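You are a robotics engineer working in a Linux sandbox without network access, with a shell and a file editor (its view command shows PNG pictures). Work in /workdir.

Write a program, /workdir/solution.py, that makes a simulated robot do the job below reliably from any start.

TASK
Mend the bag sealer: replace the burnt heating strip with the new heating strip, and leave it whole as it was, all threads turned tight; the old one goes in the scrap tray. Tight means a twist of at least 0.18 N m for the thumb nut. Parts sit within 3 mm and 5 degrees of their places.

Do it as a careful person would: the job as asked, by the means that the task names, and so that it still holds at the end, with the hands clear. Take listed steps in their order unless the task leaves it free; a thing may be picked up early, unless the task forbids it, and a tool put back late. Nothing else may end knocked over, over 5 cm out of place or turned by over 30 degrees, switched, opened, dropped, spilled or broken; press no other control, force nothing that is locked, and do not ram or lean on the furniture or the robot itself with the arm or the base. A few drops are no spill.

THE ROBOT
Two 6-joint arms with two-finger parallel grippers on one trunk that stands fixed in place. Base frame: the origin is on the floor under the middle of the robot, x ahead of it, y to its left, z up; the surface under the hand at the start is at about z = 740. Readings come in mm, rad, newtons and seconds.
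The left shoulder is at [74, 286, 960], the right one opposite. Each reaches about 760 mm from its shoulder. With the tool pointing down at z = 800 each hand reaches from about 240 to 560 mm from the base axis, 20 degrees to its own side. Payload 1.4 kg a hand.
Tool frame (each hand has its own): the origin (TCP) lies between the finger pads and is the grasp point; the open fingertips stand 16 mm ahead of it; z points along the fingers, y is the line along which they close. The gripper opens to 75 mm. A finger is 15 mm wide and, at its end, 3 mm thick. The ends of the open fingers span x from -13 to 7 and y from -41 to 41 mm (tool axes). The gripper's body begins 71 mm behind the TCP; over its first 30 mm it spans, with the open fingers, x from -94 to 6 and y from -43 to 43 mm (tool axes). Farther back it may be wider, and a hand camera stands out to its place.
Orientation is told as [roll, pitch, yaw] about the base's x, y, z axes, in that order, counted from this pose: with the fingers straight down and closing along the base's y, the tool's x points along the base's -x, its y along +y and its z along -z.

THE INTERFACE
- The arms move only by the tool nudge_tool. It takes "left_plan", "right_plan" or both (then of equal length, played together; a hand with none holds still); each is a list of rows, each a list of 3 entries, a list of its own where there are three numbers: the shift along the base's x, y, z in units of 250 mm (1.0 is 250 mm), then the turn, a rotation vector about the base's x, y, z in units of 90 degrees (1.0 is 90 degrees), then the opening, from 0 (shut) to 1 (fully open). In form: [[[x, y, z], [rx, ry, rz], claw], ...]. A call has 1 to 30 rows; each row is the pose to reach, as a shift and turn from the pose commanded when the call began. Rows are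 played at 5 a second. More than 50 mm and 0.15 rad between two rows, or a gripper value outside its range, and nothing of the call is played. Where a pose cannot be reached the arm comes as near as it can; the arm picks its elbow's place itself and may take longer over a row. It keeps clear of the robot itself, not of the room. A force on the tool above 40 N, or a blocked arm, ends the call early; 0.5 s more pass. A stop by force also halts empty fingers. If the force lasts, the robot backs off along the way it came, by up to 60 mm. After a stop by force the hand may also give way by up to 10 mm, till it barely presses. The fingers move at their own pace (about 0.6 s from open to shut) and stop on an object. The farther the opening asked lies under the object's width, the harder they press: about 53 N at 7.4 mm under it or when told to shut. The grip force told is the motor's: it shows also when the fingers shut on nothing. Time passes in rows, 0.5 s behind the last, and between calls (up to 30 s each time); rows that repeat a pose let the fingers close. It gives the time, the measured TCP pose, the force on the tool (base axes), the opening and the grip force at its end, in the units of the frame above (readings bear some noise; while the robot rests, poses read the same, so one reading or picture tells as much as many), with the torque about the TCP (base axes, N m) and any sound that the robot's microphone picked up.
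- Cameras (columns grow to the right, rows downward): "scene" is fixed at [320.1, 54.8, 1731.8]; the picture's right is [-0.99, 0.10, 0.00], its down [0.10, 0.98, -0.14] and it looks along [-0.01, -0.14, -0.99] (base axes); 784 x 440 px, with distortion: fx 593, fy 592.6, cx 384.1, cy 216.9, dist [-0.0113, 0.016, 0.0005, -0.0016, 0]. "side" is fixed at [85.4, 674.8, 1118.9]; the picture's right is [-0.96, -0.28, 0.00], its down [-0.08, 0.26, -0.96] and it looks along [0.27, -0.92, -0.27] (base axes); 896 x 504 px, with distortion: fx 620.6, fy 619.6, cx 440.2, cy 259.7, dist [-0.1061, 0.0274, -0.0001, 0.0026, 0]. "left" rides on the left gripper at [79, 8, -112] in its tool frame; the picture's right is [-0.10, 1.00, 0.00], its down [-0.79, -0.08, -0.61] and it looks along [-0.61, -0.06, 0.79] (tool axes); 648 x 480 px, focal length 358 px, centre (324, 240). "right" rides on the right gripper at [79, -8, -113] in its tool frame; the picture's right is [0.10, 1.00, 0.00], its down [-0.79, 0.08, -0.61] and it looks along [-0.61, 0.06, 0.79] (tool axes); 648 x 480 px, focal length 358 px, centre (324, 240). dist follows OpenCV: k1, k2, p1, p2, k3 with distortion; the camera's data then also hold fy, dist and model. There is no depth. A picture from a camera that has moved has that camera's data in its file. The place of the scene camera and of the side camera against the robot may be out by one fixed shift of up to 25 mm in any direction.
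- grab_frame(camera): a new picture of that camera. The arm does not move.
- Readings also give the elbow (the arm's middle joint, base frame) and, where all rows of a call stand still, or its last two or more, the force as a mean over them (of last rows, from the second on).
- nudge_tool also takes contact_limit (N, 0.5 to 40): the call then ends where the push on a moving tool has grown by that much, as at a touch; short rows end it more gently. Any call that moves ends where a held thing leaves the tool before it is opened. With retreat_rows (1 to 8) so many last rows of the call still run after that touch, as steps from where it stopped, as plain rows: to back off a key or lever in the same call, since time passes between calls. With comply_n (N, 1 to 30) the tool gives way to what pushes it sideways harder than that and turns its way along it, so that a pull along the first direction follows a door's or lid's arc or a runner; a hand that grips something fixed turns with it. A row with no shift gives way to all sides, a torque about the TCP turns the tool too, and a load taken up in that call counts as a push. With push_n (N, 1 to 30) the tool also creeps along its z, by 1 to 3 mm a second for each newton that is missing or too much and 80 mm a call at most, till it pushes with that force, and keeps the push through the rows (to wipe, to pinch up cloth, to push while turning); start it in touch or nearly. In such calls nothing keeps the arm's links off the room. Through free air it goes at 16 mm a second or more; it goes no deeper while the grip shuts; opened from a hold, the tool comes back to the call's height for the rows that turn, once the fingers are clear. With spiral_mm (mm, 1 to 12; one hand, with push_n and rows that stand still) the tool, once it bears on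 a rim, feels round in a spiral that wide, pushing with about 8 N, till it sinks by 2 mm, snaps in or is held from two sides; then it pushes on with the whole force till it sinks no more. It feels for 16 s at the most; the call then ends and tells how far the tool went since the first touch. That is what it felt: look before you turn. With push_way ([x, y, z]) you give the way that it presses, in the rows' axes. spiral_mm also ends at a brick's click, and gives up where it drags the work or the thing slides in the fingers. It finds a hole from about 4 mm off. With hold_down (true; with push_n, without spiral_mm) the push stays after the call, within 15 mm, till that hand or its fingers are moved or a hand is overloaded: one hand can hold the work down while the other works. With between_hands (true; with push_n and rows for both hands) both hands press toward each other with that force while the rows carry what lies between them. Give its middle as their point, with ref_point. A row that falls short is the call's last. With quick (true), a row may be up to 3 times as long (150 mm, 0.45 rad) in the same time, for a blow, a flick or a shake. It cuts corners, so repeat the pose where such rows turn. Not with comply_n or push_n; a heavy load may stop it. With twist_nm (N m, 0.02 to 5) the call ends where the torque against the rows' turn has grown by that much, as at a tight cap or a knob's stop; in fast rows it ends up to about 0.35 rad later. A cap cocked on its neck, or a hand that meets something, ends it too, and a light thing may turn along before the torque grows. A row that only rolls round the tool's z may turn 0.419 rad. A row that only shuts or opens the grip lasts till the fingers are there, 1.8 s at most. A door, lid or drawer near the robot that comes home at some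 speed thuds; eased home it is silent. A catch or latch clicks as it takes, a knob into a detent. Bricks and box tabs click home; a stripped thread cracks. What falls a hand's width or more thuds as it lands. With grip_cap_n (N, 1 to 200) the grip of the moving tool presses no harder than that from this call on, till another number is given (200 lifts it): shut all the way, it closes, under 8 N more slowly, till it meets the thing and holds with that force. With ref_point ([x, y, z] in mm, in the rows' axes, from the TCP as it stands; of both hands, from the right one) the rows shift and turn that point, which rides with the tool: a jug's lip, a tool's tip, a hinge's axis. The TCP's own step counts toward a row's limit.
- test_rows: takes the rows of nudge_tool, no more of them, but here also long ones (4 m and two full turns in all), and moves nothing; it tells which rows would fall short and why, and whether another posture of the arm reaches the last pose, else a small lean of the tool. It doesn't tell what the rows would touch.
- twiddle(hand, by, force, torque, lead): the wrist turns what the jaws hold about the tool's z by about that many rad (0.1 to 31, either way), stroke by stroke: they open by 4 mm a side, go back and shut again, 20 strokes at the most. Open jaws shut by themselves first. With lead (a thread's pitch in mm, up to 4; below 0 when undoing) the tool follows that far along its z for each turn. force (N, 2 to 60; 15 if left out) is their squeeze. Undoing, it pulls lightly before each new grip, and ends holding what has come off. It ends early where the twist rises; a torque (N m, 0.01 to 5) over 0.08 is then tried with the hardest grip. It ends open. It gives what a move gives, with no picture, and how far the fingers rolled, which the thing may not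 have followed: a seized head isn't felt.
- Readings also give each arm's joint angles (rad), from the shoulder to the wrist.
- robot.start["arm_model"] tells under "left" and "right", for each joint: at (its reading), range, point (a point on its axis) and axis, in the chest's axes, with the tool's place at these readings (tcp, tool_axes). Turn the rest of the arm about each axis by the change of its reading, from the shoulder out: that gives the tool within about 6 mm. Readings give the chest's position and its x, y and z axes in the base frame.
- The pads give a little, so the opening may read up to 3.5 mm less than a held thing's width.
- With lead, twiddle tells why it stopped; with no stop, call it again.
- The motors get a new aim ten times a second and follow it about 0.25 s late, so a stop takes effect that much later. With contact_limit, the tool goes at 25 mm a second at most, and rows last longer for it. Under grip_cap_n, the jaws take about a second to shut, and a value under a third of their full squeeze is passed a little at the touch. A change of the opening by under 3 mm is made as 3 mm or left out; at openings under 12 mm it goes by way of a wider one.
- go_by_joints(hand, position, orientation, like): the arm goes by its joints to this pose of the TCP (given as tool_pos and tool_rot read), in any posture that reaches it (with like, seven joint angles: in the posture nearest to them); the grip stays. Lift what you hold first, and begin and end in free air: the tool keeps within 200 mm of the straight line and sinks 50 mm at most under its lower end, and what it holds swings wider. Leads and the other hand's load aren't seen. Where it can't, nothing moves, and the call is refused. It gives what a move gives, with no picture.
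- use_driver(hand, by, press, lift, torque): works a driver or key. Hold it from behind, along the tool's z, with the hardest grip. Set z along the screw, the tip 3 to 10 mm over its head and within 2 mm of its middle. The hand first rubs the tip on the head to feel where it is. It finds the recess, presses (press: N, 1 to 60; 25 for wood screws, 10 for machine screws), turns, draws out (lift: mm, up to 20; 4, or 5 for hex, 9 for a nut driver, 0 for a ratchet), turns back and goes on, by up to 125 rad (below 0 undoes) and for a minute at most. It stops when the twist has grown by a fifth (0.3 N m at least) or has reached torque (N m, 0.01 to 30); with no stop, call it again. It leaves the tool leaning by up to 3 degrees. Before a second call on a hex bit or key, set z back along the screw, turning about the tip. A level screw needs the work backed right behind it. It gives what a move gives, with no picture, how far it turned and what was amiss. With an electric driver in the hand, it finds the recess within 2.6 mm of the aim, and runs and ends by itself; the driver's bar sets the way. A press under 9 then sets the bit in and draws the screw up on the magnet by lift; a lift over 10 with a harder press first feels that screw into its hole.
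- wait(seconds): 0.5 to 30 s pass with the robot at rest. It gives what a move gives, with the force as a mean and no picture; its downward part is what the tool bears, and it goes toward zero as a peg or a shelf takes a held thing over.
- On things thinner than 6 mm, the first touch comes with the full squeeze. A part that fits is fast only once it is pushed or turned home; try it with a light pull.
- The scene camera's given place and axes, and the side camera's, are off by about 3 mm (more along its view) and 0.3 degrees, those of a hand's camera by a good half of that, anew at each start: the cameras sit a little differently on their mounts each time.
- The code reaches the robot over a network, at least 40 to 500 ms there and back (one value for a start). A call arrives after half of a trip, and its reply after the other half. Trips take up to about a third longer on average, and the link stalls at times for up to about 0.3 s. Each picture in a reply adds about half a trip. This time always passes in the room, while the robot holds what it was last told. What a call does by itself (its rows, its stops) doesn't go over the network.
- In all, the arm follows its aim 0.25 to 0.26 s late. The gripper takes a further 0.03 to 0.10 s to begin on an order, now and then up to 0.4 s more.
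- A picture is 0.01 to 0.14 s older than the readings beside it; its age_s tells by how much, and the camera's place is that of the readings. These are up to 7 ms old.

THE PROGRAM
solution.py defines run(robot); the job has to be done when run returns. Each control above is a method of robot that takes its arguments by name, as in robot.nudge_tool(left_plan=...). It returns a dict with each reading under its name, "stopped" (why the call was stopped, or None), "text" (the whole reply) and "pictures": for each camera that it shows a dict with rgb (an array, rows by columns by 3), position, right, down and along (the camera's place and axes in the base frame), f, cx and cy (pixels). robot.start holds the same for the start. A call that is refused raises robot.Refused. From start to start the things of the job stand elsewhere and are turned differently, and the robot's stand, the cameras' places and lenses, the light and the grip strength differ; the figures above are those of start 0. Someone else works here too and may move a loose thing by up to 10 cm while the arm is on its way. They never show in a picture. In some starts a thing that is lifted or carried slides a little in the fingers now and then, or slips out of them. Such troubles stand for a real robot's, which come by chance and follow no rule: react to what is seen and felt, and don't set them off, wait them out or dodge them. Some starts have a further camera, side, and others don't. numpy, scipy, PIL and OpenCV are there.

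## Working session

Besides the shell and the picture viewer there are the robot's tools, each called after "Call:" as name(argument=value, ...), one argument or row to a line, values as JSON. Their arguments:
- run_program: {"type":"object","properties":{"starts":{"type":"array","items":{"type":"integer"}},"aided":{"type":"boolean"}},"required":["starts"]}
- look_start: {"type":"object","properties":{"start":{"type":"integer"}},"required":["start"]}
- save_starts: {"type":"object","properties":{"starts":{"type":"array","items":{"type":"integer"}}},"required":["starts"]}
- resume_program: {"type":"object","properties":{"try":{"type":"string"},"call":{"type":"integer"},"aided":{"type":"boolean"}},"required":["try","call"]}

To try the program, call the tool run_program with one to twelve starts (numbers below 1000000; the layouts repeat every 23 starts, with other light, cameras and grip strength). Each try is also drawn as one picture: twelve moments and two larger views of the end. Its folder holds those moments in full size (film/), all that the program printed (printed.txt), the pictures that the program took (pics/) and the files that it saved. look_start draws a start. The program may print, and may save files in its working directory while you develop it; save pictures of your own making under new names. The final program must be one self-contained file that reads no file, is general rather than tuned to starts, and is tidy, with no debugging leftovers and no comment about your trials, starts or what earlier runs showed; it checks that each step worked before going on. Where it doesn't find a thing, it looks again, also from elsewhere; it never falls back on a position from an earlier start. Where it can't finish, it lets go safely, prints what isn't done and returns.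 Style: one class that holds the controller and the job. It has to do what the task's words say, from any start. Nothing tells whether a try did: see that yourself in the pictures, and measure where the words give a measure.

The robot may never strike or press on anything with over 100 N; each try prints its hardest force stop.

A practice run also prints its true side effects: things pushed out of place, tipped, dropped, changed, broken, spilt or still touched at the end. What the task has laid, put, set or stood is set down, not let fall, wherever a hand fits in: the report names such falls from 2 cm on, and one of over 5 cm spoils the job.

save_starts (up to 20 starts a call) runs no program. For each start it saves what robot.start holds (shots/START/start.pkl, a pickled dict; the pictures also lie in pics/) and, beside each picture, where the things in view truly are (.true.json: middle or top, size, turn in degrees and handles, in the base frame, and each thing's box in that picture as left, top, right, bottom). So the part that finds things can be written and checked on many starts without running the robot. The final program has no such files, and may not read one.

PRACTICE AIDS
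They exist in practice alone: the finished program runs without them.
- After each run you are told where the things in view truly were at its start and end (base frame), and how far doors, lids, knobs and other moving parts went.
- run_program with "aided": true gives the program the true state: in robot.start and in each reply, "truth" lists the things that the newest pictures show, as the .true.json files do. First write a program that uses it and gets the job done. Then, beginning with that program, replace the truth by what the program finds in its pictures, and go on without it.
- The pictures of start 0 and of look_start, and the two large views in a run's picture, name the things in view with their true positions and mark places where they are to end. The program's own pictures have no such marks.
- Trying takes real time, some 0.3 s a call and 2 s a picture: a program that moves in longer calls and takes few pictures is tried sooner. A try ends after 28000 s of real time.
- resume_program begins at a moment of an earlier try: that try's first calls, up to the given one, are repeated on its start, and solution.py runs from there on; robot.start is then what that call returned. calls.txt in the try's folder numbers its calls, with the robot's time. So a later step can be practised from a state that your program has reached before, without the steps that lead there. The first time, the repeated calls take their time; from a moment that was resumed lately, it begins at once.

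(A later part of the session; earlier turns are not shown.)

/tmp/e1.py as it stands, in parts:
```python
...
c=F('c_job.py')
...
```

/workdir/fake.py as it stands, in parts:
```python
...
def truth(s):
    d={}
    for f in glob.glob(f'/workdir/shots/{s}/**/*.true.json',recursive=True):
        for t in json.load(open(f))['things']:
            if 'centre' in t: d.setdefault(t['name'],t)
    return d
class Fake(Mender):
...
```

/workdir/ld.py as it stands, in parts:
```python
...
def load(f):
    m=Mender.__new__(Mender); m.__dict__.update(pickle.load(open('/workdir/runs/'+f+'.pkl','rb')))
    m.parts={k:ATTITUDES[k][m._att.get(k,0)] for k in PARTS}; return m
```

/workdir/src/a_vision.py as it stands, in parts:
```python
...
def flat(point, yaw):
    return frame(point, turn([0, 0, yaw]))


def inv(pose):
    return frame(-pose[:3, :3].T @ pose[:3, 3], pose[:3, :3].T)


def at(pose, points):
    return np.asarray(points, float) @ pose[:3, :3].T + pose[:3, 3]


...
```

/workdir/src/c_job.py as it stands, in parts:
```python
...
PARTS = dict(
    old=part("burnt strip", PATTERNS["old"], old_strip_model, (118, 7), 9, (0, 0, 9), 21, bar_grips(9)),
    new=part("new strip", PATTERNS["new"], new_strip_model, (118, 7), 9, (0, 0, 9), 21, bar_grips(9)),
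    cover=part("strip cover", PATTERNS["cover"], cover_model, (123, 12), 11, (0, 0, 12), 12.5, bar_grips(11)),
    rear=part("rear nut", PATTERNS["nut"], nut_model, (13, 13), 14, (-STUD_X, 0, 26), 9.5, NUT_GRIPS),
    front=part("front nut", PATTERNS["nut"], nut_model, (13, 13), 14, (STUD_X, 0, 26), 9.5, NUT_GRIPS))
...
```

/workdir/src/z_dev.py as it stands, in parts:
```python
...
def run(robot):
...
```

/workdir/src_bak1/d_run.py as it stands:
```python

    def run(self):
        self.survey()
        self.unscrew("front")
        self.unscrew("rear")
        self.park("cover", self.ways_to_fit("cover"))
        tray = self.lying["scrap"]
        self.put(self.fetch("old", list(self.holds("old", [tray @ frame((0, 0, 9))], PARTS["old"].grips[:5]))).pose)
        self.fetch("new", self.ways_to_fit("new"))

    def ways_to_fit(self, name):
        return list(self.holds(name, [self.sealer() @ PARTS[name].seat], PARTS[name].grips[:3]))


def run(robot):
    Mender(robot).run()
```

```bash
cd /workdir; cat fake.py
```

```text
"""Dry run of the planning with a kinematic stand-in for the robot (dev only)."""
import sys, pickle, json, glob, time, numpy as np
from types import SimpleNamespace as NS
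src=''.join(open('/workdir/src/'+f).read() for f in ('a_vision.py','b_arm.py','c_job.py','d_run.py'))
S=NS(); G={'L':lambda *a:0,'tw':lambda *a:0}; exec(compile(src,'sol','exec'),G); globals().update(G)
def truth(s):
    d={}
    for f in glob.glob(f'/workdir/shots/{s}/**/*.true.json',recursive=True):
        for t in json.load(open(f))['things']:
            if 'centre' in t: d.setdefault(t['name'],t)
    return d
class Fake(Mender):
    def __init__(self,s):
        st=pickle.load(open(f'/workdir/shots/{s}/start.pkl','rb')); self.now={}
        self.state=st
        self.now={h:Mender.reading(self,h) for h in SIDE}
        Mender.__init__(self,NS(start=st,grab_frame=self.grab)); self.T=truth(s); self.notes=[]; self.rows=0
    def reading(self,h): return self.now[h]
    def play(self,hand,poses,openings=None,touching=False,**o):
        openings=np.broadcast_to(self.opening[hand] if openings is None else openings,len(poses)); self.opening[hand]=float(openings[-1])
        for p in poses:
            if linkage(hand,p)[2]<-8: self.notes.append('LIMIT%.0f'%linkage(hand,p)[2]); break
        lf=self.T.get('bag sealer leaflet',dict(centre=(2000,0),yaw=-90,size=(0,0))); Q=flat((*lf['centre'][:2],740),np.radians(lf['yaw'])); Q=Q@flat((0,0,0),np.pi*(Q[0,1]<0))
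        blk=[(Q@frame((0,-lf['size'][1]/2,0),turn([-28*DEG,0,0])),(-210,0,0),(210,20,300))]
        self.leaf=min(getattr(self,'leaf',999),min(gap(arm_balls(hand,p,30),blk) for p in poses[::2]+poses[-1:]))
        self.now[hand]=self.sent[hand]=poses[-1]; self.rows+=len(poses)+3.5
        self.state=dict(self.state); self.state[hand+'_finger_force']=0; self.state[f'{hand}_grip_width']=max(self.opening[hand],self.width)
    width=24
    def grasp(self,name,hand,pose): self.width=2*PARTS[name].half[1]-1; Mender.grasp(self,name,hand,pose); self.width=24; self.notes.append(f'{name}:{hand[0]}{np.degrees(np.arccos(-self.tool(hand)[2,2])):.0f}')
    def check_grip(self): pass
    def shut_on(self,thing,hand): self.set_fingers(hand,0); return True
    def look(self,hand): return Mender.look(self,hand) if sys._getframe(1).f_code.co_name in ('look_over','<listcomp>') else None
    def see_sealer(self,v,span=8): return self.sealer()
    def see_part(self,v,name,guess): return guess
    def see_held(self,v): return True
    def comes_off(self,name,hand,pose):
        if 'old' in self.fitted: self.hold(name,hand,pose); del self.fitted[name]; return True
    def moment(self,hand): return 1.0*any(self.fitted.get(n)==0 and n not in self.tight for n in NUTS)
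    def check_seat(self,*a): pass
    def is_seated(self,*a): return True
    def tray_moved(self,n): return False
    def find_things(self): self.go_home()
    def plan_turning(self,name):
        p=Mender.plan_turning(self,name); 0; return p
    def put(self,pose,tray=None): self.notes.append('->(%.0f,%.0f)'%(*pose[:2,3],)); Mender.put(self,pose)
    def grab(self,camera):
        p=dict(self.robot.start['pictures'][camera]); p['rgb']=np.full_like(p['rgb'],150)
        if camera!='scene':
            T=self.now[camera]@self.camera[camera]; p.update(position=T[:3,3],right=T[:3,0],down=T[:3,1],along=T[:3,2])
        return dict(pictures={camera:p})
    def spot_sealer(self,v,shown=0): return self.sealer()
    def survey(self):
        self.surveyed=True; T=self.T; [self.play(h,[HOME[h]]) for h in SIDE]; self.look_over(); c=T['strip cover']
        self.belief[12:]=*c['centre'][:2],np.radians(c['yaw']+180)
        for k,n in (('spares','spares tray'),('scrap','scrap tray')): self.lying[k]=flat((*T[n]['centre'][:2],744),np.radians(T[n]['yaw']))
        n=T['new heating strip']; self.lying['new']=flat((*n['centre'][:2],n['centre'][2]+4.5),np.radians(n['yaw']))
if __name__=='__main__':
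    for s in (map(int,sys.argv[1:]) if sys.argv[1:] else range(23)):
        m=Fake(s); t=time.process_time()
        try: m.run(); r='ok'
        except Setback as e: r='SETBACK '+str(e)
        print(s,r,' '.join(m.notes),'t%.0f cpu%.0f leaf%.0f'%(m.rows*.2,time.process_time()-t,m.leaf),flush=True)
```

```bash
cd /workdir
cat > t40.py <<'EOF'
from fake import *
for s in range(23):
    T=truth(s); c=T['strip cover']; sp=T['spares tray']; sc=T['scrap tray']; n=T['new heating strip']; lf=T.get('bag sealer leaflet')
    S=flat((*sp['centre'][:2],0),np.radians(sp['yaw'])); rel=at(inv(S),(*n['centre'][:2],0))
    st=pickle.load(open(f'shots/{s}/start.pkl','rb'))
    print(s,'seal',c['centre'][:2],c['yaw'],'| spares',sp['centre'][:2],sp['yaw'],'| new rel',rel[:2].round(),round((n['yaw']-sp['yaw']+90)%180-90),n['centre'][2],'| scrap',sc['centre'][:2],sc['yaw'],'| leaf',lf and (lf['centre'][:2],lf['yaw']),'L',np.round(st['left_tool_pos']),'R',np.round(st['right_tool_pos']), 'cam', np.round(st['pictures']['scene']['position']), [k for k in T if k not in ('bag sealer','new heating strip','strip cover','thumb nut','burnt heating strip','scrap tray','sealer arm','spares tray','bag sealer leaflet')])
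EOF
python3 t40.py | sed 's/\.0//g'
```

```text
0 seal [480, -98] -97 | spares [256, -241] -101 | new rel [ 2. 22.] 6 748 | scrap [326, 146] 174 | leaf ([674, -124], -91) L [271.  35. 999.] R [ 330. -218.  999.] cam [ 320.   55. 1732.] []
1 seal [476, -46] -99 | spares [295, -78] -86 | new rel [-36. -10.] 13 748 | scrap [383, 282] -174 | leaf ([723, -102], -79) L [ 259.   88. 1000.] R [ 303. -138.  999.] cam [ 646.   59. 1778.] []
2 seal [449, -51] -88 | spares [232, -75] -92 | new rel [-0.  5.] 0 748 | scrap [366, 228] -161 | leaf ([673, -18], -95) L [ 264.   72. 1000.] R [ 302. -140. 1000.] cam [ 382.  127. 2084.] []
3 seal [475, -94] -98 | spares [270, -66] -90 | new rel [0. 5.] 0 748 | scrap [377, 194] 180 | leaf ([672, -107], -93) L [ 313.  118. 1000.] R [ 324. -228.  999.] cam [ 106.   99. 1718.] []
4 seal [450, -20] -97 | spares [248, -53] -90 | new rel [27. -5.] -2 748 | scrap [344, 268] 178 | leaf None L [ 254.  103. 1024.] R [ 302. -143.  999.] cam [ 595.  123. 1676.] []
5 seal [449, -16] -89 | spares [245, -61] -99 | new rel [ 31. -19.] 12 748 | scrap [391, 277] 177 | leaf ([671, -83], -106) L [ 294.  159. 1000.] R [ 255.  -94. 1000.] cam [ 385.  115. 2104.] []
6 seal [471, -94] -104 | spares [281, -122] -84 | new rel [ 20. -29.] -1 748 | scrap [438, 143] -180 | leaf ([722, -174], -100) L [ 259.   89. 1000.] R [ 321. -230. 1000.] cam [ 233.  177. 1730.] []
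7 seal [456, -170] -113 | spares [241, -168] -89 | new rel [0. 5.] 0 748 | scrap [364, 136] -165 | leaf ([674, -147], -93) L [ 271.   34. 1000.] R [ 304. -252. 1000.] cam [ 123.  -52. 1747.] []
8 seal [462, -34] -75 | spares [284, -27] -97 | new rel [-25.   1.] 9 748 | scrap [383, 276] -176 | leaf None L [258.  91. 994.] R [ 299. -152. 1001.] cam [ 417.  118. 2150.] []
9 seal [443, -106] -99 | spares [271, -161] -92 | new rel [-15. -94.] 2 744 | scrap [326, 144] -178 | leaf ([676, -97], -81) L [ 270.   42. 1000.] R [ 283. -178. 1000.] cam [ 440.   95. 1762.] []
10 seal [488, -151] -87 | spares [307, -145] -93 | new rel [33.  4.] 20 748 | scrap [379, 182] 171 | leaf None L [ 271.   38. 1000.] R [ 312. -241. 1000.] cam [ 207.   87. 1727.] []
11 seal [438, -85] -69 | spares [238, -210] -86 | new rel [-1.  5.] 0 748 | scrap [337, 185] 168 | leaf ([674, -106], -87) L [ 269.   50. 1000.] R [ 319. -235. 1000.] cam [ 534.  -58. 1734.] []
12 seal [434, -68] -104 | spares [246, -123] -83 | new rel [-8. 12.] -9 748 | scrap [339, 177] 179 | leaf ([678, -103], -77) L [ 267.   61. 1000.] R [ 286. -172.  999.] cam [ 622.  108. 1721.] []
13 seal [472, -81] -80 | spares [249, -211] -85 | new rel [-1.  5.] 0 748 | scrap [385, 193] -175 | leaf ([676, -152], -87) L [ 269.   49. 1000.] R [ 293. -156. 1000.] cam [ 294.   79. 1785.] []
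14 seal [516, -98] -110 | spares [320, -65] -87 | new rel [0. 5.] 0 748 | scrap [406, 271] 169 | leaf None L [ 261.   82. 1027.] R [ 331. -215.  999.] cam [ 217.  140. 1762.] []
15 seal [423, -140] -99 | spares [252, -173] -89 | new rel [0. 5.] 0 748 | scrap [341, 165] -161 | leaf ([676, -120], -87) L [ 272.    7. 1000.] R [ 327. -225. 1000.] cam [ 535.   86. 2093.] []
16 seal [437, -98] -69 | spares [256, -131] -85 | new rel [-1.  5.] 0 748 | scrap [338, 145] -172 | leaf ([679, -91], -95) L [ 264.   72. 1000.] R [ 307. -248.  999.] cam [  90. -104. 1701.] []
17 seal [445, 6] -84 | spares [298, 2] -90 | new rel [ 32. -31.] 4 748 | scrap [461, 255] 172 | leaf None L [ 289.  166. 1000.] R [ 270. -448. 1019.] cam [ 183. -213. 1780.] []
18 seal [451, -196] -82 | spares [235, -114] -82 | new rel [-0.  5.] 0 748 | scrap [336, 150] -177 | leaf None L [ 271.   29. 1000.] R [ 270. -289. 1000.] cam [ 121. -106. 1732.] []
19 seal [469, -201] -100 | spares [246, -206] -101 | new rel [ 39. -18.] 10 748 | scrap [361, 126] -174 | leaf ([677, -177], -92) L [ 271.   21. 1000.] R [ 302. -255. 1000.] cam [ 368.  150. 1724.] []
20 seal [536, -160] -92 | spares [350, -227] -102 | new rel [17. -0.] 4 748 | scrap [433, 180] 162 | leaf None L [ 269.   49. 1000.] R [ 303. -252. 1000.] cam [ 209.   50. 1736.] []
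21 seal [487, -71] -82 | spares [249, -181] -80 | new rel [31. 16.] -14 748 | scrap [347, 146] 180 | leaf ([672, -124], -89) L [ 260.   83. 1000.] R [ 290. -168. 1000.] cam [ 254.  193. 1706.] []
22 seal [482, -34] -90 | spares [243, -107] -100 | new rel [0. 5.] 0 748 | scrap [338, 276] -171 | leaf ([674, 7], -93) L [ 303.  139. 1000.] R [ 257. -464. 1025.] cam [  80. -292. 1778.] []
```

```bash
cd /workdir && wc -l src/*.py && cat build.sh && cat fake.py && cat mc2all.sh && cat mc2.py | head -80
```

```text
   437 src/a_vision.py
   126 src/b_arm.py
  1202 src/c_job.py
   106 src/d_run.py
   155 src/z_dev.py
  2026 total
#!/bin/bash
# build.sh [final | extra.py]
cd /workdir
cat src/a_vision.py src/b_arm.py src/c_job.py src/d_run.py > solution.py
if [ "$1" != final ]; then cat src/z_dev.py $1 >> solution.py; fi
python -m py_compile solution.py
"""Dry run of the planning with a kinematic stand-in for the robot (dev only)."""
import sys, pickle, json, glob, time, numpy as np
from types import SimpleNamespace as NS
src=''.join(open('/workdir/src/'+f).read() for f in ('a_vision.py','b_arm.py','c_job.py','d_run.py'))
S=NS(); G={'L':lambda *a:0,'tw':lambda *a:0}; exec(compile(src,'sol','exec'),G); globals().update(G)
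def truth(s):
    d={}
    for f in glob.glob(f'/workdir/shots/{s}/**/*.true.json',recursive=True):
        for t in json.load(open(f))['things']:
            if 'centre' in t: d.setdefault(t['name'],t)
    return d
class Fake(Mender):
    def __init__(self,s):
        st=pickle.load(open(f'/workdir/shots/{s}/start.pkl','rb')); self.now={}
        self.state=st
        self.now={h:Mender.reading(self,h) for h in SIDE}
        Mender.__init__(self,NS(start=st,grab_frame=self.grab)); self.T=truth(s); self.notes=[]; self.rows=0
    def reading(self,h): return self.now[h]
    def play(self,hand,poses,openings=None,touching=False,**o):
        openings=np.broadcast_to(self.opening[hand] if openings is None else openings,len(poses)); self.opening[hand]=float(openings[-1])
        for p in poses:
            if linkage(hand,p)[2]<-8: self.notes.append('LIMIT%.0f'%linkage(hand,p)[2]); break
        lf=self.T.get('bag sealer leaflet',dict(centre=(2000,0),yaw=-90,size=(0,0))); Q=flat((*lf['centre'][:2],740),np.radians(lf['yaw'])); Q=Q@flat((0,0,0),np.pi*(Q[0,1]<0))
        blk=[(Q@frame((0,-lf['size'][1]/2,0),turn([-28*DEG,0,0])),(-210,0,0),(210,20,300))]
        self.leaf=min(getattr(self,'leaf',999),min(gap(arm_balls(hand,p,30),blk) for p in poses[::2]+poses[-1:]))
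        self.now[hand]=self.sent[hand]=poses[-1]; self.rows+=len(poses)+3.5
        self.state=dict(self.state); self.state[hand+'_finger_force']=0; self.state[f'{hand}_grip_width']=max(self.opening[hand],self.width)
    width=24
    def grasp(self,name,hand,pose): self.width=2*PARTS[name].half[1]-1; Mender.grasp(self,name,hand,pose); self.width=24; self.notes.append(f'{name}:{hand[0]}{np.degrees(np.arccos(-self.tool(hand)[2,2])):.0f}')
    def check_grip(self): pass
    def shut_on(self,thing,hand): self.set_fingers(hand,0); return True
    def look(self,hand): return Mender.look(self,hand) if sys._getframe(1).f_code.co_name in ('look_over','<listcomp>') else None
    def see_sealer(self,v,span=8): return self.sealer()
    def see_part(self,v,name,guess): return guess
    def see_held(self,v): return True
    def comes_off(self,name,hand,pose):
        if 'old' in self.fitted: self.hold(name,hand,pose); del self.fitted[name]; return True
    def moment(self,hand): return 1.0*any(self.fitted.get(n)==0 and n not in self.tight for n in NUTS)
    def check_seat(self,*a): pass
    def is_seated(self,*a): return True
    def tray_moved(self,n): return False
    def find_things(self): self.go_home()
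    def plan_turning(self,name):
        p=Mender.plan_turning(self,name); 0; return p
    def put(self,pose,tray=None): self.notes.append('->(%.0f,%.0f)'%(*pose[:2,3],)); Mender.put(self,pose)
    def grab(self,camera):
        p=dict(self.robot.start['pictures'][camera]); p['rgb']=np.full_like(p['rgb'],150)
        if camera!='scene':
            T=self.now[camera]@self.camera[camera]; p.update(position=T[:3,3],right=T[:3,0],down=T[:3,1],along=T[:3,2])
        return dict(pictures={camera:p})
    def spot_sealer(self,v,shown=0): return self.sealer()
    def survey(self):
        self.surveyed=True; T=self.T; [self.play(h,[HOME[h]]) for h in SIDE]; self.look_over(); c=T['strip cover']
        self.belief[12:]=*c['centre'][:2],np.radians(c['yaw']+180)
        for k,n in (('spares','spares tray'),('scrap','scrap tray')): self.lying[k]=flat((*T[n]['centre'][:2],744),np.radians(T[n]['yaw']))
        n=T['new heating strip']; self.lying['new']=flat((*n['centre'][:2],n['centre'][2]+4.5),np.radians(n['yaw']))
if __name__=='__main__':
    for s in (map(int,sys.argv[1:]) if sys.argv[1:] else range(23)):
        m=Fake(s); t=time.process_time()
        try: m.run(); r='ok'
        except Setback as e: r='SETBACK '+str(e)
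        print(s,r,' '.join(m.notes),'t%.0f cpu%.0f leaf%.0f'%(m.rows*.2,time.process_time()-t,m.leaf),flush=True)
export OMP_NUM_THREADS=1 OPENBLAS_NUM_THREADS=1
rm -f /tmp/mc_*.pkl
for i in "0 1 2 3 4 5 6 7 8 9 10" "11 12 13 14 15 16 17 18 19 20 21 22"; do python mc2.py $1 $2 $i > /tmp/m_${i%% *}.txt 2>&1 & done; wait
cat /tmp/m_0.txt /tmp/m_11.txt > /tmp/mc.txt
awk '/^SUM/{n[$2]+=$3;p[$2]+=$4;f[$2]+=$5;t[$2]+=$6;c[$2]+=$7}END{for(k in n)print k,n[k],"retry",p[k],"FAIL",f[k],"tight",t[k],"cpu",c[k]}' /tmp/mc.txt; grep -i "error" /tmp/mc.txt | head
"""Monte Carlo with routes: displace the thing that is about to be fetched and run that step (dev only)
usage: mc2.py N names layouts..."""
import sys, copy, io, contextlib
import fake
from fake import *
N=int(sys.argv[1]); NAMES=sys.argv[2].split(','); res={}
def clone(m):
    c=copy.copy(m)
    for k,v in vars(m).items():
        if isinstance(v,(dict,list,set,np.ndarray)) and k not in('overviews',): setattr(c,k,copy.copy(v))
    c.robot=NS(start=m.robot.start,grab_frame=c.grab); c.inner=True; c.notes=[]; c.minroom=99
    return c
class MC(Fake):
    inner=False
    def route(self,hand,start,goal,opening,held):
        r=Fake.route(self,hand,start,goal,opening,held)
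        if r and self.inner and sys._getframe(1).f_code.co_name=='travel':
            b=self.blocks([held.name] if held else [],True)
            self.minroom=min([self.minroom]+[self.room(hand,p,opening,b) for p in r if min(np.linalg.norm((p-e)[:3,3]) for e in (start,goal))>45])
        return r
    def fetch(self,name,ends):
        if name in self.lying and name in NAMES and not self.inner:
            rng=np.random.default_rng(self.s*10+1000+list(PARTS).index(name))
            keep=self.lying[name]; th=self.parts[name]; n=0
            for _ in range(N*30):
                a=rng.uniform(0,6.283); d=rng.uniform(30,100)
                p=flat(keep[:3,3]+d*np.array([np.cos(a),np.sin(a),0]),yaw_of(keep)+rng.uniform(-25,25)*DEG)
                p[2,3]=self.floor_at(p[:3,3])+th.depth
                b=th.balls.copy(); b[:,:3]=at(p,b[:,:3])
                if gap(b,self.blocks([name])[1:])<3 or b[:,0].min()<185 or b[:,0].max()>610: continue
                c=clone(self); c.lying[name]=p; n+=1; t=time.process_time(); why=[]
                for c.tries in range(1,9):
                    try:
                        c.regroup()
                        (c.screw_on if name in NUTS else c.install)(name); break
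                    except Setback as e: why.append(str(e))
                r='FAIL' if len(why)==8 else 'retry' if why else 'ok'
                res.setdefault(name,[]).append((r,c.minroom,time.process_time()-t))
                if r!='ok' or c.minroom<8: print(' ',r,self.s,name,keep[:2,3].round(),'->',p[:2,3].round(),round(yaw_of(p)/DEG),'in sealer',at(inv(self.sealer()),p[:3,3])[:2].round(),'room %.0f'%c.minroom,len(why),why[:1],' '.join(c.notes[:6]),'cpu%.0f'%(time.process_time()-t),flush=True)
                if r!='ok': 
                    d=clone(self); d.lying[name]=p; d.robot=None; pickle.dump(vars(d)|{'parts':None},open('/tmp/mc_%d_%s_%d.pkl'%(self.s,name,n),'wb'))
                if n>=N: break
        return Fake.fetch(self,name,ends)
    def other_views(self,moving): return []
for s in map(int,sys.argv[3:]):
    m=MC(s); m.s=s; m.run()
for k,v in res.items(): print('SUM',k,len(v),sum(x[0]=='retry' for x in v),sum(x[0]=='FAIL' for x in v),sum(x[1]<8 for x in v),sum(x[2] for x in v))
```

```bash
cd /workdir && cat t40.py && python3 t40.py | head -40
```

```text
from fake import *
for s in range(23):
    T=truth(s); c=T['strip cover']; sp=T['spares tray']; sc=T['scrap tray']; n=T['new heating strip']; lf=T.get('bag sealer leaflet')
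    S=flat((*sp['centre'][:2],0),np.radians(sp['yaw'])); rel=at(inv(S),(*n['centre'][:2],0))
    st=pickle.load(open(f'shots/{s}/start.pkl','rb'))
    print(s,'seal',c['centre'][:2],c['yaw'],'| spares',sp['centre'][:2],sp['yaw'],'| new rel',rel[:2].round(),round((n['yaw']-sp['yaw']+90)%180-90),n['centre'][2],'| scrap',sc['centre'][:2],sc['yaw'],'| leaf',lf and (lf['centre'][:2],lf['yaw']),'L',np.round(st['left_tool_pos']),'R',np.round(st['right_tool_pos']), 'cam', np.round(st['pictures']['scene']['position']), [k for k in T if k not in ('bag sealer','new heating strip','strip cover','thumb nut','burnt heating strip','scrap tray','sealer arm','spares tray','bag sealer leaflet')])
0 seal [480.0, -98.0] -97.0 | spares [256.0, -241.0] -101.0 | new rel [ 2. 22.] 6 748.0 | scrap [326.0, 146.0] 174.0 | leaf ([674.0, -124.0], -91.0) L [271.  35. 999.] R [ 330. -218.  999.] cam [ 320.   55. 1732.] []
1 seal [476.0, -46.0] -99.0 | spares [295.0, -78.0] -86.0 | new rel [-36. -10.] 13 748.0 | scrap [383.0, 282.0] -174.0 | leaf ([723.0, -102.0], -79.0) L [ 259.   88. 1000.] R [ 303. -138.  999.] cam [ 646.   59. 1778.] []
2 seal [449.0, -51.0] -88.0 | spares [232.0, -75.0] -92.0 | new rel [-0.  5.] 0 748.0 | scrap [366.0, 228.0] -161.0 | leaf ([673.0, -18.0], -95.0) L [ 264.   72. 1000.] R [ 302. -140. 1000.] cam [ 382.  127. 2084.] []
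3 seal [475.0, -94.0] -98.0 | spares [270.0, -66.0] -90.0 | new rel [0. 5.] 0 748.0 | scrap [377.0, 194.0] 180.0 | leaf ([672.0, -107.0], -93.0) L [ 313.  118. 1000.] R [ 324. -228.  999.] cam [ 106.   99. 1718.] []
4 seal [450.0, -20.0] -97.0 | spares [248.0, -53.0] -90.0 | new rel [27. -5.] -2 748.0 | scrap [344.0, 268.0] 178.0 | leaf None L [ 254.  103. 1024.] R [ 302. -143.  999.] cam [ 595.  123. 1676.] []
5 seal [449.0, -16.0] -89.0 | spares [245.0, -61.0] -99.0 | new rel [ 31. -19.] 12 748.0 | scrap [391.0, 277.0] 177.0 | leaf ([671.0, -83.0], -106.0) L [ 294.  159. 1000.] R [ 255.  -94. 1000.] cam [ 385.  115. 2104.] []
6 seal [471.0, -94.0] -104.0 | spares [281.0, -122.0] -84.0 | new rel [ 20. -29.] -1 748.0 | scrap [438.0, 143.0] -180.0 | leaf ([722.0, -174.0], -100.0) L [ 259.   89. 1000.] R [ 321. -230. 1000.] cam [ 233.  177. 1730.] []
7 seal [456.0, -170.0] -113.0 | spares [241.0, -168.0] -89.0 | new rel [0. 5.] 0 748.0 | scrap [364.0, 136.0] -165.0 | leaf ([674.0, -147.0], -93.0) L [ 271.   34. 1000.] R [ 304. -252. 1000.] cam [ 123.  -52. 1747.] []
8 seal [462.0, -34.0] -75.0 | spares [284.0, -27.0] -97.0 | new rel [-25.   1.] 9 748.0 | scrap [383.0, 276.0] -176.0 | leaf None L [258.  91. 994.] R [ 299. -152. 1001.] cam [ 417.  118. 2150.] []
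9 seal [443.0, -106.0] -99.0 | spares [271.0, -161.0] -92.0 | new rel [-15. -94.] 2 744.0 | scrap [326.0, 144.0] -178.0 | leaf ([676.0, -97.0], -81.0) L [ 270.   42. 1000.] R [ 283. -178. 1000.] cam [ 440.   95. 1762.] []
10 seal [488.0, -151.0] -87.0 | spares [307.0, -145.0] -93.0 | new rel [33.  4.] 20 748.0 | scrap [379.0, 182.0] 171.0 | leaf None L [ 271.   38. 1000.] R [ 312. -241. 1000.] cam [ 207.   87. 1727.] []
11 seal [438.0, -85.0] -69.0 | spares [238.0, -210.0] -86.0 | new rel [-1.  5.] 0 748.0 | scrap [337.0, 185.0] 168.0 | leaf ([674.0, -106.0], -87.0) L [ 269.   50. 1000.] R [ 319. -235. 1000.] cam [ 534.  -58. 1734.] []
12 seal [434.0, -68.0] -104.0 | spares [246.0, -123.0] -83.0 | new rel [-8. 12.] -9 748.0 | scrap [339.0, 177.0] 179.0 | leaf ([678.0, -103.0], -77.0) L [ 267.   61. 1000.] R [ 286. -172.  999.] cam [ 622.  108. 1721.] []
13 seal [472.0, -81.0] -80.0 | spares [249.0, -211.0] -85.0 | new rel [-1.  5.] 0 748.0 | scrap [385.0, 193.0] -175.0 | leaf ([676.0, -152.0], -87.0) L [ 269.   49. 1000.] R [ 293. -156. 1000.] cam [ 294.   79. 1785.] []
14 seal [516.0, -98.0] -110.0 | spares [320.0, -65.0] -87.0 | new rel [0. 5.] 0 748.0 | scrap [406.0, 271.0] 169.0 | leaf None L [ 261.   82. 1027.] R [ 331. -215.  999.] cam [ 217.  140. 1762.] []
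15 seal [423.0, -140.0] -99.0 | spares [252.0, -173.0] -89.0 | new rel [0. 5.] 0 748.0 | scrap [341.0, 165.0] -161.0 | leaf ([676.0, -120.0], -87.0) L [ 272.    7. 1000.] R [ 327. -225. 1000.] cam [ 535.   86. 2093.] []
16 seal [437.0, -98.0] -69.0 | spares [256.0, -131.0] -85.0 | new rel [-1.  5.] 0 748.0 | scrap [338.0, 145.0] -172.0 | leaf ([679.0, -91.0], -95.0) L [ 264.   72. 1000.] R [ 307. -248.  999.] cam [  90. -104. 1701.] []
17 seal [445.0, 6.0] -84.0 | spares [298.0, 2.0] -90.0 | new rel [ 32. -31.] 4 748.0 | scrap [461.0, 255.0] 172.0 | leaf None L [ 289.  166. 1000.] R [ 270. -448. 1019.] cam [ 183. -213. 1780.] []
18 seal [451.0, -196.0] -82.0 | spares [235.0, -114.0] -82.0 | new rel [-0.  5.] 0 748.0 | scrap [336.0, 150.0] -177.0 | leaf None L [ 271.   29. 1000.] R [ 270. -289. 1000.] cam [ 121. -106. 1732.] []
19 seal [469.0, -201.0] -100.0 | spares [246.0, -206.0] -101.0 | new rel [ 39. -18.] 10 748.0 | scrap [361.0, 126.0] -174.0 | leaf ([677.0, -177.0], -92.0) L [ 271.   21. 1000.] R [ 302. -255. 1000.] cam [ 368.  150. 1724.] []
20 seal [536.0, -160.0] -92.0 | spares [350.0, -227.0] -102.0 | new rel [17. -0.] 4 748.0 | scrap [433.0, 180.0] 162.0 | leaf None L [ 269.   49. 1000.] R [ 303. -252. 1000.] cam [ 209.   50. 1736.] []
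21 seal [487.0, -71.0] -82.0 | spares [249.0, -181.0] -80.0 | new rel [31. 16.] -14 748.0 | scrap [347.0, 146.0] 180.0 | leaf ([672.0, -124.0], -89.0) L [ 260.   83. 1000.] R [ 290. -168. 1000.] cam [ 254.  193. 1706.] []
22 seal [482.0, -34.0] -90.0 | spares [243.0, -107.0] -100.0 | new rel [0. 5.] 0 748.0 | scrap [338.0, 276.0] -171.0 | leaf ([674.0, 7.0], -93.0) L [ 303.  139. 1000.] R [ 257. -464. 1025.] cam [  80. -292. 1778.] []
```

```bash
cd /workdir && cat src/d_run.py
```

```text
    # ------------------------------------------------------------ the whole job

    def scrap(self):
        """Lay the burnt strip in the scrap tray, which is found again if it has moved meanwhile."""
        ends = [self.fetch("old", self.ways_to_goal("old"))]
        hand, grip = ends[0].hand, ends[0].grip
        for _ in range(3):
            self.travel(hand, raised(ends[0].pose @ inv(self.held.pose), HOVER))
            if not self.tray_moved("scrap"):
                return self.put(ends[0].pose)
            self.follow_sealer(self.look_over())
            self.find_tray("scrap")
            ends = [end for end in self.ways_to_goal("old") if end.hand == hand and end.grip is grip]
            if not ends:
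                break
        raise Setback("the scrap tray has moved")

    def is_scrapped(self):
        if "old" not in self.lying:
            return False
        corners = at(inv(self.lying["scrap"]) @ self.lying["old"], PARTS["old"].hull)
        return np.all(abs(corners[:, :2]) < (162, 57))

    def steps_left(self):
        """What is still to do, in order, as (description, action)."""
        steps = [] if self.surveyed else [("find the things", self.survey)]
        if self.stray:
            steps.append((f"pick up the {PARTS[self.stray].title}", self.recover))
        if self.buried:
            steps.append(("look for the burnt strip under the cover", self.uncover))
        if "old" in self.fitted:
            if "new" in self.lying and not self.way_to_take("new", self.ways_to_goal("new")):
                steps.append(("lay the new strip ready", lambda: self.park("new", self.ways_to_goal("new"))))
            steps += [(f"take the {name} nut off", partial(self.unscrew, name)) for name in NUTS if name in self.fitted]
            if "cover" in self.fitted:
                steps.append(("take the cover off", lambda: self.park("cover", self.ways_to_goal("cover"))))
        if not self.is_scrapped():
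            steps.append(("lay the burnt strip in the scrap tray", self.scrap))
        steps += [(f"fit the {PARTS[name].title}", partial(self.install, name))
                  for name in ("new", "cover") if name not in self.fitted or "old" in self.fitted]
        return steps + [(f"screw the {name} nut on", partial(self.screw_on, name))
                        for name in NUTS if name not in self.tight]

    def clear_hands(self):
        """Raise the hands out of the work; one that holds no loose part opens first."""
        for hand in SIDE:
            if at(self.tool(hand), TIP)[2] > TABLE + RAIL + 60:
                continue
            if self.held_by(hand):
                self.rise(hand, HOVER, 4.0)
            else:
                self.set_fingers(hand, max(self.opening[hand], self.state[f"{hand}_grip_width"] + 10))
                self.rise(hand, HOVER, 10.0)

    def set_aside(self):
        """Put the held part down on a free spot."""
        held = self.held
        take = SimpleNamespace(hand=held.hand, grip=inv(held.pose), pose=self.tool(held.hand) @ held.pose)
        self.put(self.way_to_park(held.name, [take])[1])

    def regroup(self):
        """After a setback, free the hands and find the things anew."""
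        self.clear_hands()
        seen = self.spot_sealer(self.look_down(), 0.5)
        if seen is not None:
            self.follow_sealer(seen)
        if self.held:
            self.follow_sealer(self.look_over())
            self.set_aside()
        if self.surveyed:
            self.find_things()
            if self.tries > 1:
                self.overviews += self.other_views(True)

    def run(self):
        """Work through the steps; after a setback regroup, and go on from the state that is found."""
        trouble = None
        for _ in range(50):
            try:
                if trouble:
                    self.regroup()
                if self.steps_left():
                    self.steps_left()[0][1]()
                trouble, self.tries = None, 0
                if not self.steps_left():
                    self.find_things()
                    if not self.steps_left():
                        print("The sealer is mended.")
                        return
            except TROUBLES as setback:
                trouble, self.tries = setback, self.tries + 1
                print(f"Setback: {setback}.")
                if self.tries > 7:
                    break
        self.give_up()

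    def give_up(self):
        for action in (self.clear_hands, lambda: self.held and self.set_aside(), self.go_home):
            with suppress(*TROUBLES):
                action()
        print("Not done: " + "; ".join(description for description, _ in self.steps_left()) + ".")


def run(robot):
    Mender(robot).run()
```

```bash
cd /workdir && cat > mc3.py <<'EOF'
"""Planner on synthetic layouts (dev only). usage: mc3.py seed0 n"""
import sys, io, contextlib, cv2
from fake import *
def rect(c,yaw,l,w,m=0): return ((float(c[0]),float(c[1])),(l+m,w+m),float(yaw))
def hit(a,b): return cv2.rotatedRectangleIntersection(a,b)[0]!=cv2.INTERSECT_NONE
T0=truth(0)
def layout(rng):
    while True:
        c=np.array([rng.uniform(415,545),rng.uniform(-215,20)]); cy=rng.uniform(-115,-65)
        sp=c+[-rng.uniform(140,245),rng.uniform(-150,90)]; spy=rng.uniform(-104,-78)
        if sp[0]<228: continue
        sc=np.array([rng.uniform(320,465),c[1]+rng.uniform(215,375)]); scy=180+rng.uniform(-20,20)
        if not 120<sc[1]<290: continue
        S=flat((*c,0),np.radians(cy+180))
        body=rect(at(S,(SB[0],SB[1],0)),cy,SB[2],SB[3],10)
        a,b=rect(sp,spy,326,116,5),rect(sc,scy,326,116,5)
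        if hit(a,b) or hit(a,body) or hit(b,body): continue
        P=flat((*sp,0),np.radians(spy))
        if rng.random()<.12: rel=(rng.uniform(-40,40),rng.choice([-1,1])*rng.uniform(75,100),0); z=744
        else: rel=(rng.uniform(-40,40),rng.uniform(-32,25),0); z=748
        ny=spy+rng.uniform(-20,20); n=at(P,rel)[:2]
        N=flat((*n,0),np.radians(ny)); corners=at(inv(P)@N,PARTS['new'].hull)
        if z==748 and not np.all(abs(corners[:,:2])<(157,52)): continue
        L_=np.ptp(PARTS['new'].hull[:,0]); r=rect(n,ny,L_,22,4)
        if z==744 and (hit(r,a) or hit(r,b) or hit(r,body) or n[0]<160): continue
        T={'strip cover':dict(centre=[*c,800],yaw=cy),'spares tray':dict(centre=[*sp,750],yaw=spy),'scrap tray':dict(centre=[*sc,750],yaw=scy),'new heating strip':dict(centre=[*n,z],yaw=ny)}
        if rng.random()<.7:
            lf=dict(T0['bag sealer leaflet']); lf['centre']=[rng.uniform(670,725),c[1]+rng.uniform(-80,45),lf['centre'][2]]; lf['yaw']=rng.uniform(-106,-77)
            if lf['centre'][0]-c[0]<190: continue
            T['bag sealer leaflet']=lf
        return T
b=T0['bag sealer']; c=T0['strip cover']; S0=flat((*c['centre'][:2],0),np.radians(c['yaw']+180))
SB=[*at(inv(S0),(*b['centre'][:2],0))[:2],*b['size'][:2]]
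if __name__=='__main__':
  s0,n=map(int,sys.argv[1:3])
  for seed in range(s0,s0+n):
    rng=np.random.default_rng(seed); m=Fake(seed%23); m.T=T=layout(rng); t=time.process_time(); out=io.StringIO()
    with contextlib.redirect_stdout(out): m.run()
    o=out.getvalue().strip().replace('\n',' | ')
    d=' '.join('%s(%.0f,%.0f,%.0f)'%(k[:3],*v['centre'][:2],v['yaw']) for k,v in T.items())
    print(seed,'OK' if o=='The sealer is mended.' else 'RETRY' if 'mended' in o else 'FAIL',d,' '.join(m.notes[:22]),'t%.0f cpu%.0f leaf%.0f'%(m.rows*.2,time.process_time()-t,m.leaf),'' if o=='The sealer is mended.' else o[:300],flush=True)
EOF
python3 - <<'EOF'
import sys; sys.path.insert(0,'/workdir')
from mc3 import *
print(SB, T0['bag sealer'])
EOF
export OMP_NUM_THREADS=1 OPENBLAS_NUM_THREADS=1
timeout 500 python3 mc3.py 0 45 > /tmp/a3.txt 2>&1 & timeout 500 python3 mc3.py 1000 45 > /tmp/b3.txt 2>&1; wait; cat /tmp/a3.txt /tmp/b3.txt | awk '{print $2}' | sort | uniq -c; grep -hv " OK " /tmp/a3.txt /tmp/b3.txt | cut -c1-600; grep -h LIMIT /tmp/a3.txt /tmp/b3.txt | cut -c1-400 | head
```

```text
[np.float64(-28.766246993198195), np.float64(4.5280275977864335), 320.0, 93.0] {'name': 'bag sealer', 'centre': [472.0, -126.0, 803.0], 'size': [320.0, 93.0, 126.0], 'yaw': -97.0, 'tilt': 0, 'foot_top_z': [740.0, 866.0], 'box': [249, 241, 410, 390]}
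      6 FAIL
     56 OK
12 FAIL str(448,7,-106) spa(289,-59,-98) scr(417,241,196) new(293,-19,-114) bag(693,-16,-92) ->(360,340) ->(285,70) cover:r0 ->(225,190) t289 cpu25 leaf126 Setback: no free way for the right hand. | Setback: no free way for the right hand. | Setback: no free way for the right hand. | Setback: no free way for the right hand. | Setback: no free way for the right hand. | Setback: no free way for the right hand. | Setback: no free way for the right hand. |
15 FAIL str(505,-23,-98) spa(360,-36,-100) scr(424,247,178) new(372,-61,-98) new:r0 ->(360,-35) new:r0 ->(360,-35) new:r0 ->(360,-35) new:r0 ->(360,-35) new:r0 ->(360,-35) new:r0 ->(360,-35) new:r0 ->(360,-35) new:r0 ->(360,-35) new:r0 ->(360,-35) new:r0 ->(360,-35) new:r0 ->(360,-35) t781 cpu34 leaf999 Not done: lay the new strip ready; take the front nut off; take the rear nut off; take the cover off; lay the burnt strip in the scrap tray; fit the new strip; fit the strip cover; screw the front nut on; screw the rear nut on.
18 FAIL str(496,-30,-115) spa(260,-149,-94) scr(400,282,182) new(248,-178,-79) bag(704,-4,-103) ->(360,55) ->(285,-65) cover:r0 ->(330,130) old:r0 ->(420,40) t316 cpu42 leaf97 Setback: no free way for the right hand. | Setback: no free way for the right hand. | Setback: no free way for the right hand. | Setback: no free way for the right hand. | Setback: no free way for the right hand. | Setback: no free way for the right hand. | Setback: no free way for the right hand. |
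24 FAIL str(522,-48,-95) spa(283,-190,-83) scr(407,174,173) new(284,-164,-86) new:r0 ->(285,-185) new:r0 ->(285,-185) new:r0 ->(285,-185) new:r0 ->(285,-185) new:r0 ->(285,-185) new:r0 ->(285,-185) new:r0 ->(285,-185) new:r0 ->(285,-185) new:r0 ->(285,-185) new:r0 ->(285,-185) new:r0 ->(285,-185) t781 cpu35 leaf999 Not done: lay the new strip ready; take the front nut off; take the rear nut off; take the cover off; lay the burnt strip in the scrap tray; fit the new strip; fit the strip cover; screw the front nut on; screw the rear nut on.
1014 FAIL str(525,-63,-86) spa(325,-31,-92) scr(369,236,184) new(347,-34,-91) bag(725,-106,-85) new:r0 ->(330,-35) new:r0 ->(330,-35) new:r0 ->(330,-35) new:r0 ->(330,-35) new:r0 ->(330,-35) new:r0 ->(330,-35) new:r0 ->(330,-35) new:r0 ->(330,-35) new:r0 ->(330,-35) new:r0 ->(330,-35) new:r0 ->(330,-35) t781 cpu32 leaf243 Not done: lay the new strip ready; take the front nut off; take the rear nut off; take the cover off; lay the burnt strip in the scrap tray; fit the new strip; fit the strip cover; screw the front nut on; screw the rear nut on.
1023 FAIL str(522,-68,-79) spa(338,-45,-98) scr(331,257,165) new(362,-23,-108) new:r0 ->(345,-35) new:r0 ->(345,-35) new:r0 ->(345,-35) new:r0 ->(345,-35) new:r0 ->(345,-35) new:r0 ->(345,-35) new:r0 ->(345,-35) new:r0 ->(345,-35) new:r0 ->(345,-35) new:r0 ->(345,-35) new:r0 ->(345,-35) t780 cpu34 leaf999 Not done: lay the new strip ready; take the front nut off; take the rear nut off; take the cover off; lay the burnt strip in the scrap tray; fit the new strip; fit the strip cover; screw the front nut on; screw the rear nut on.
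```

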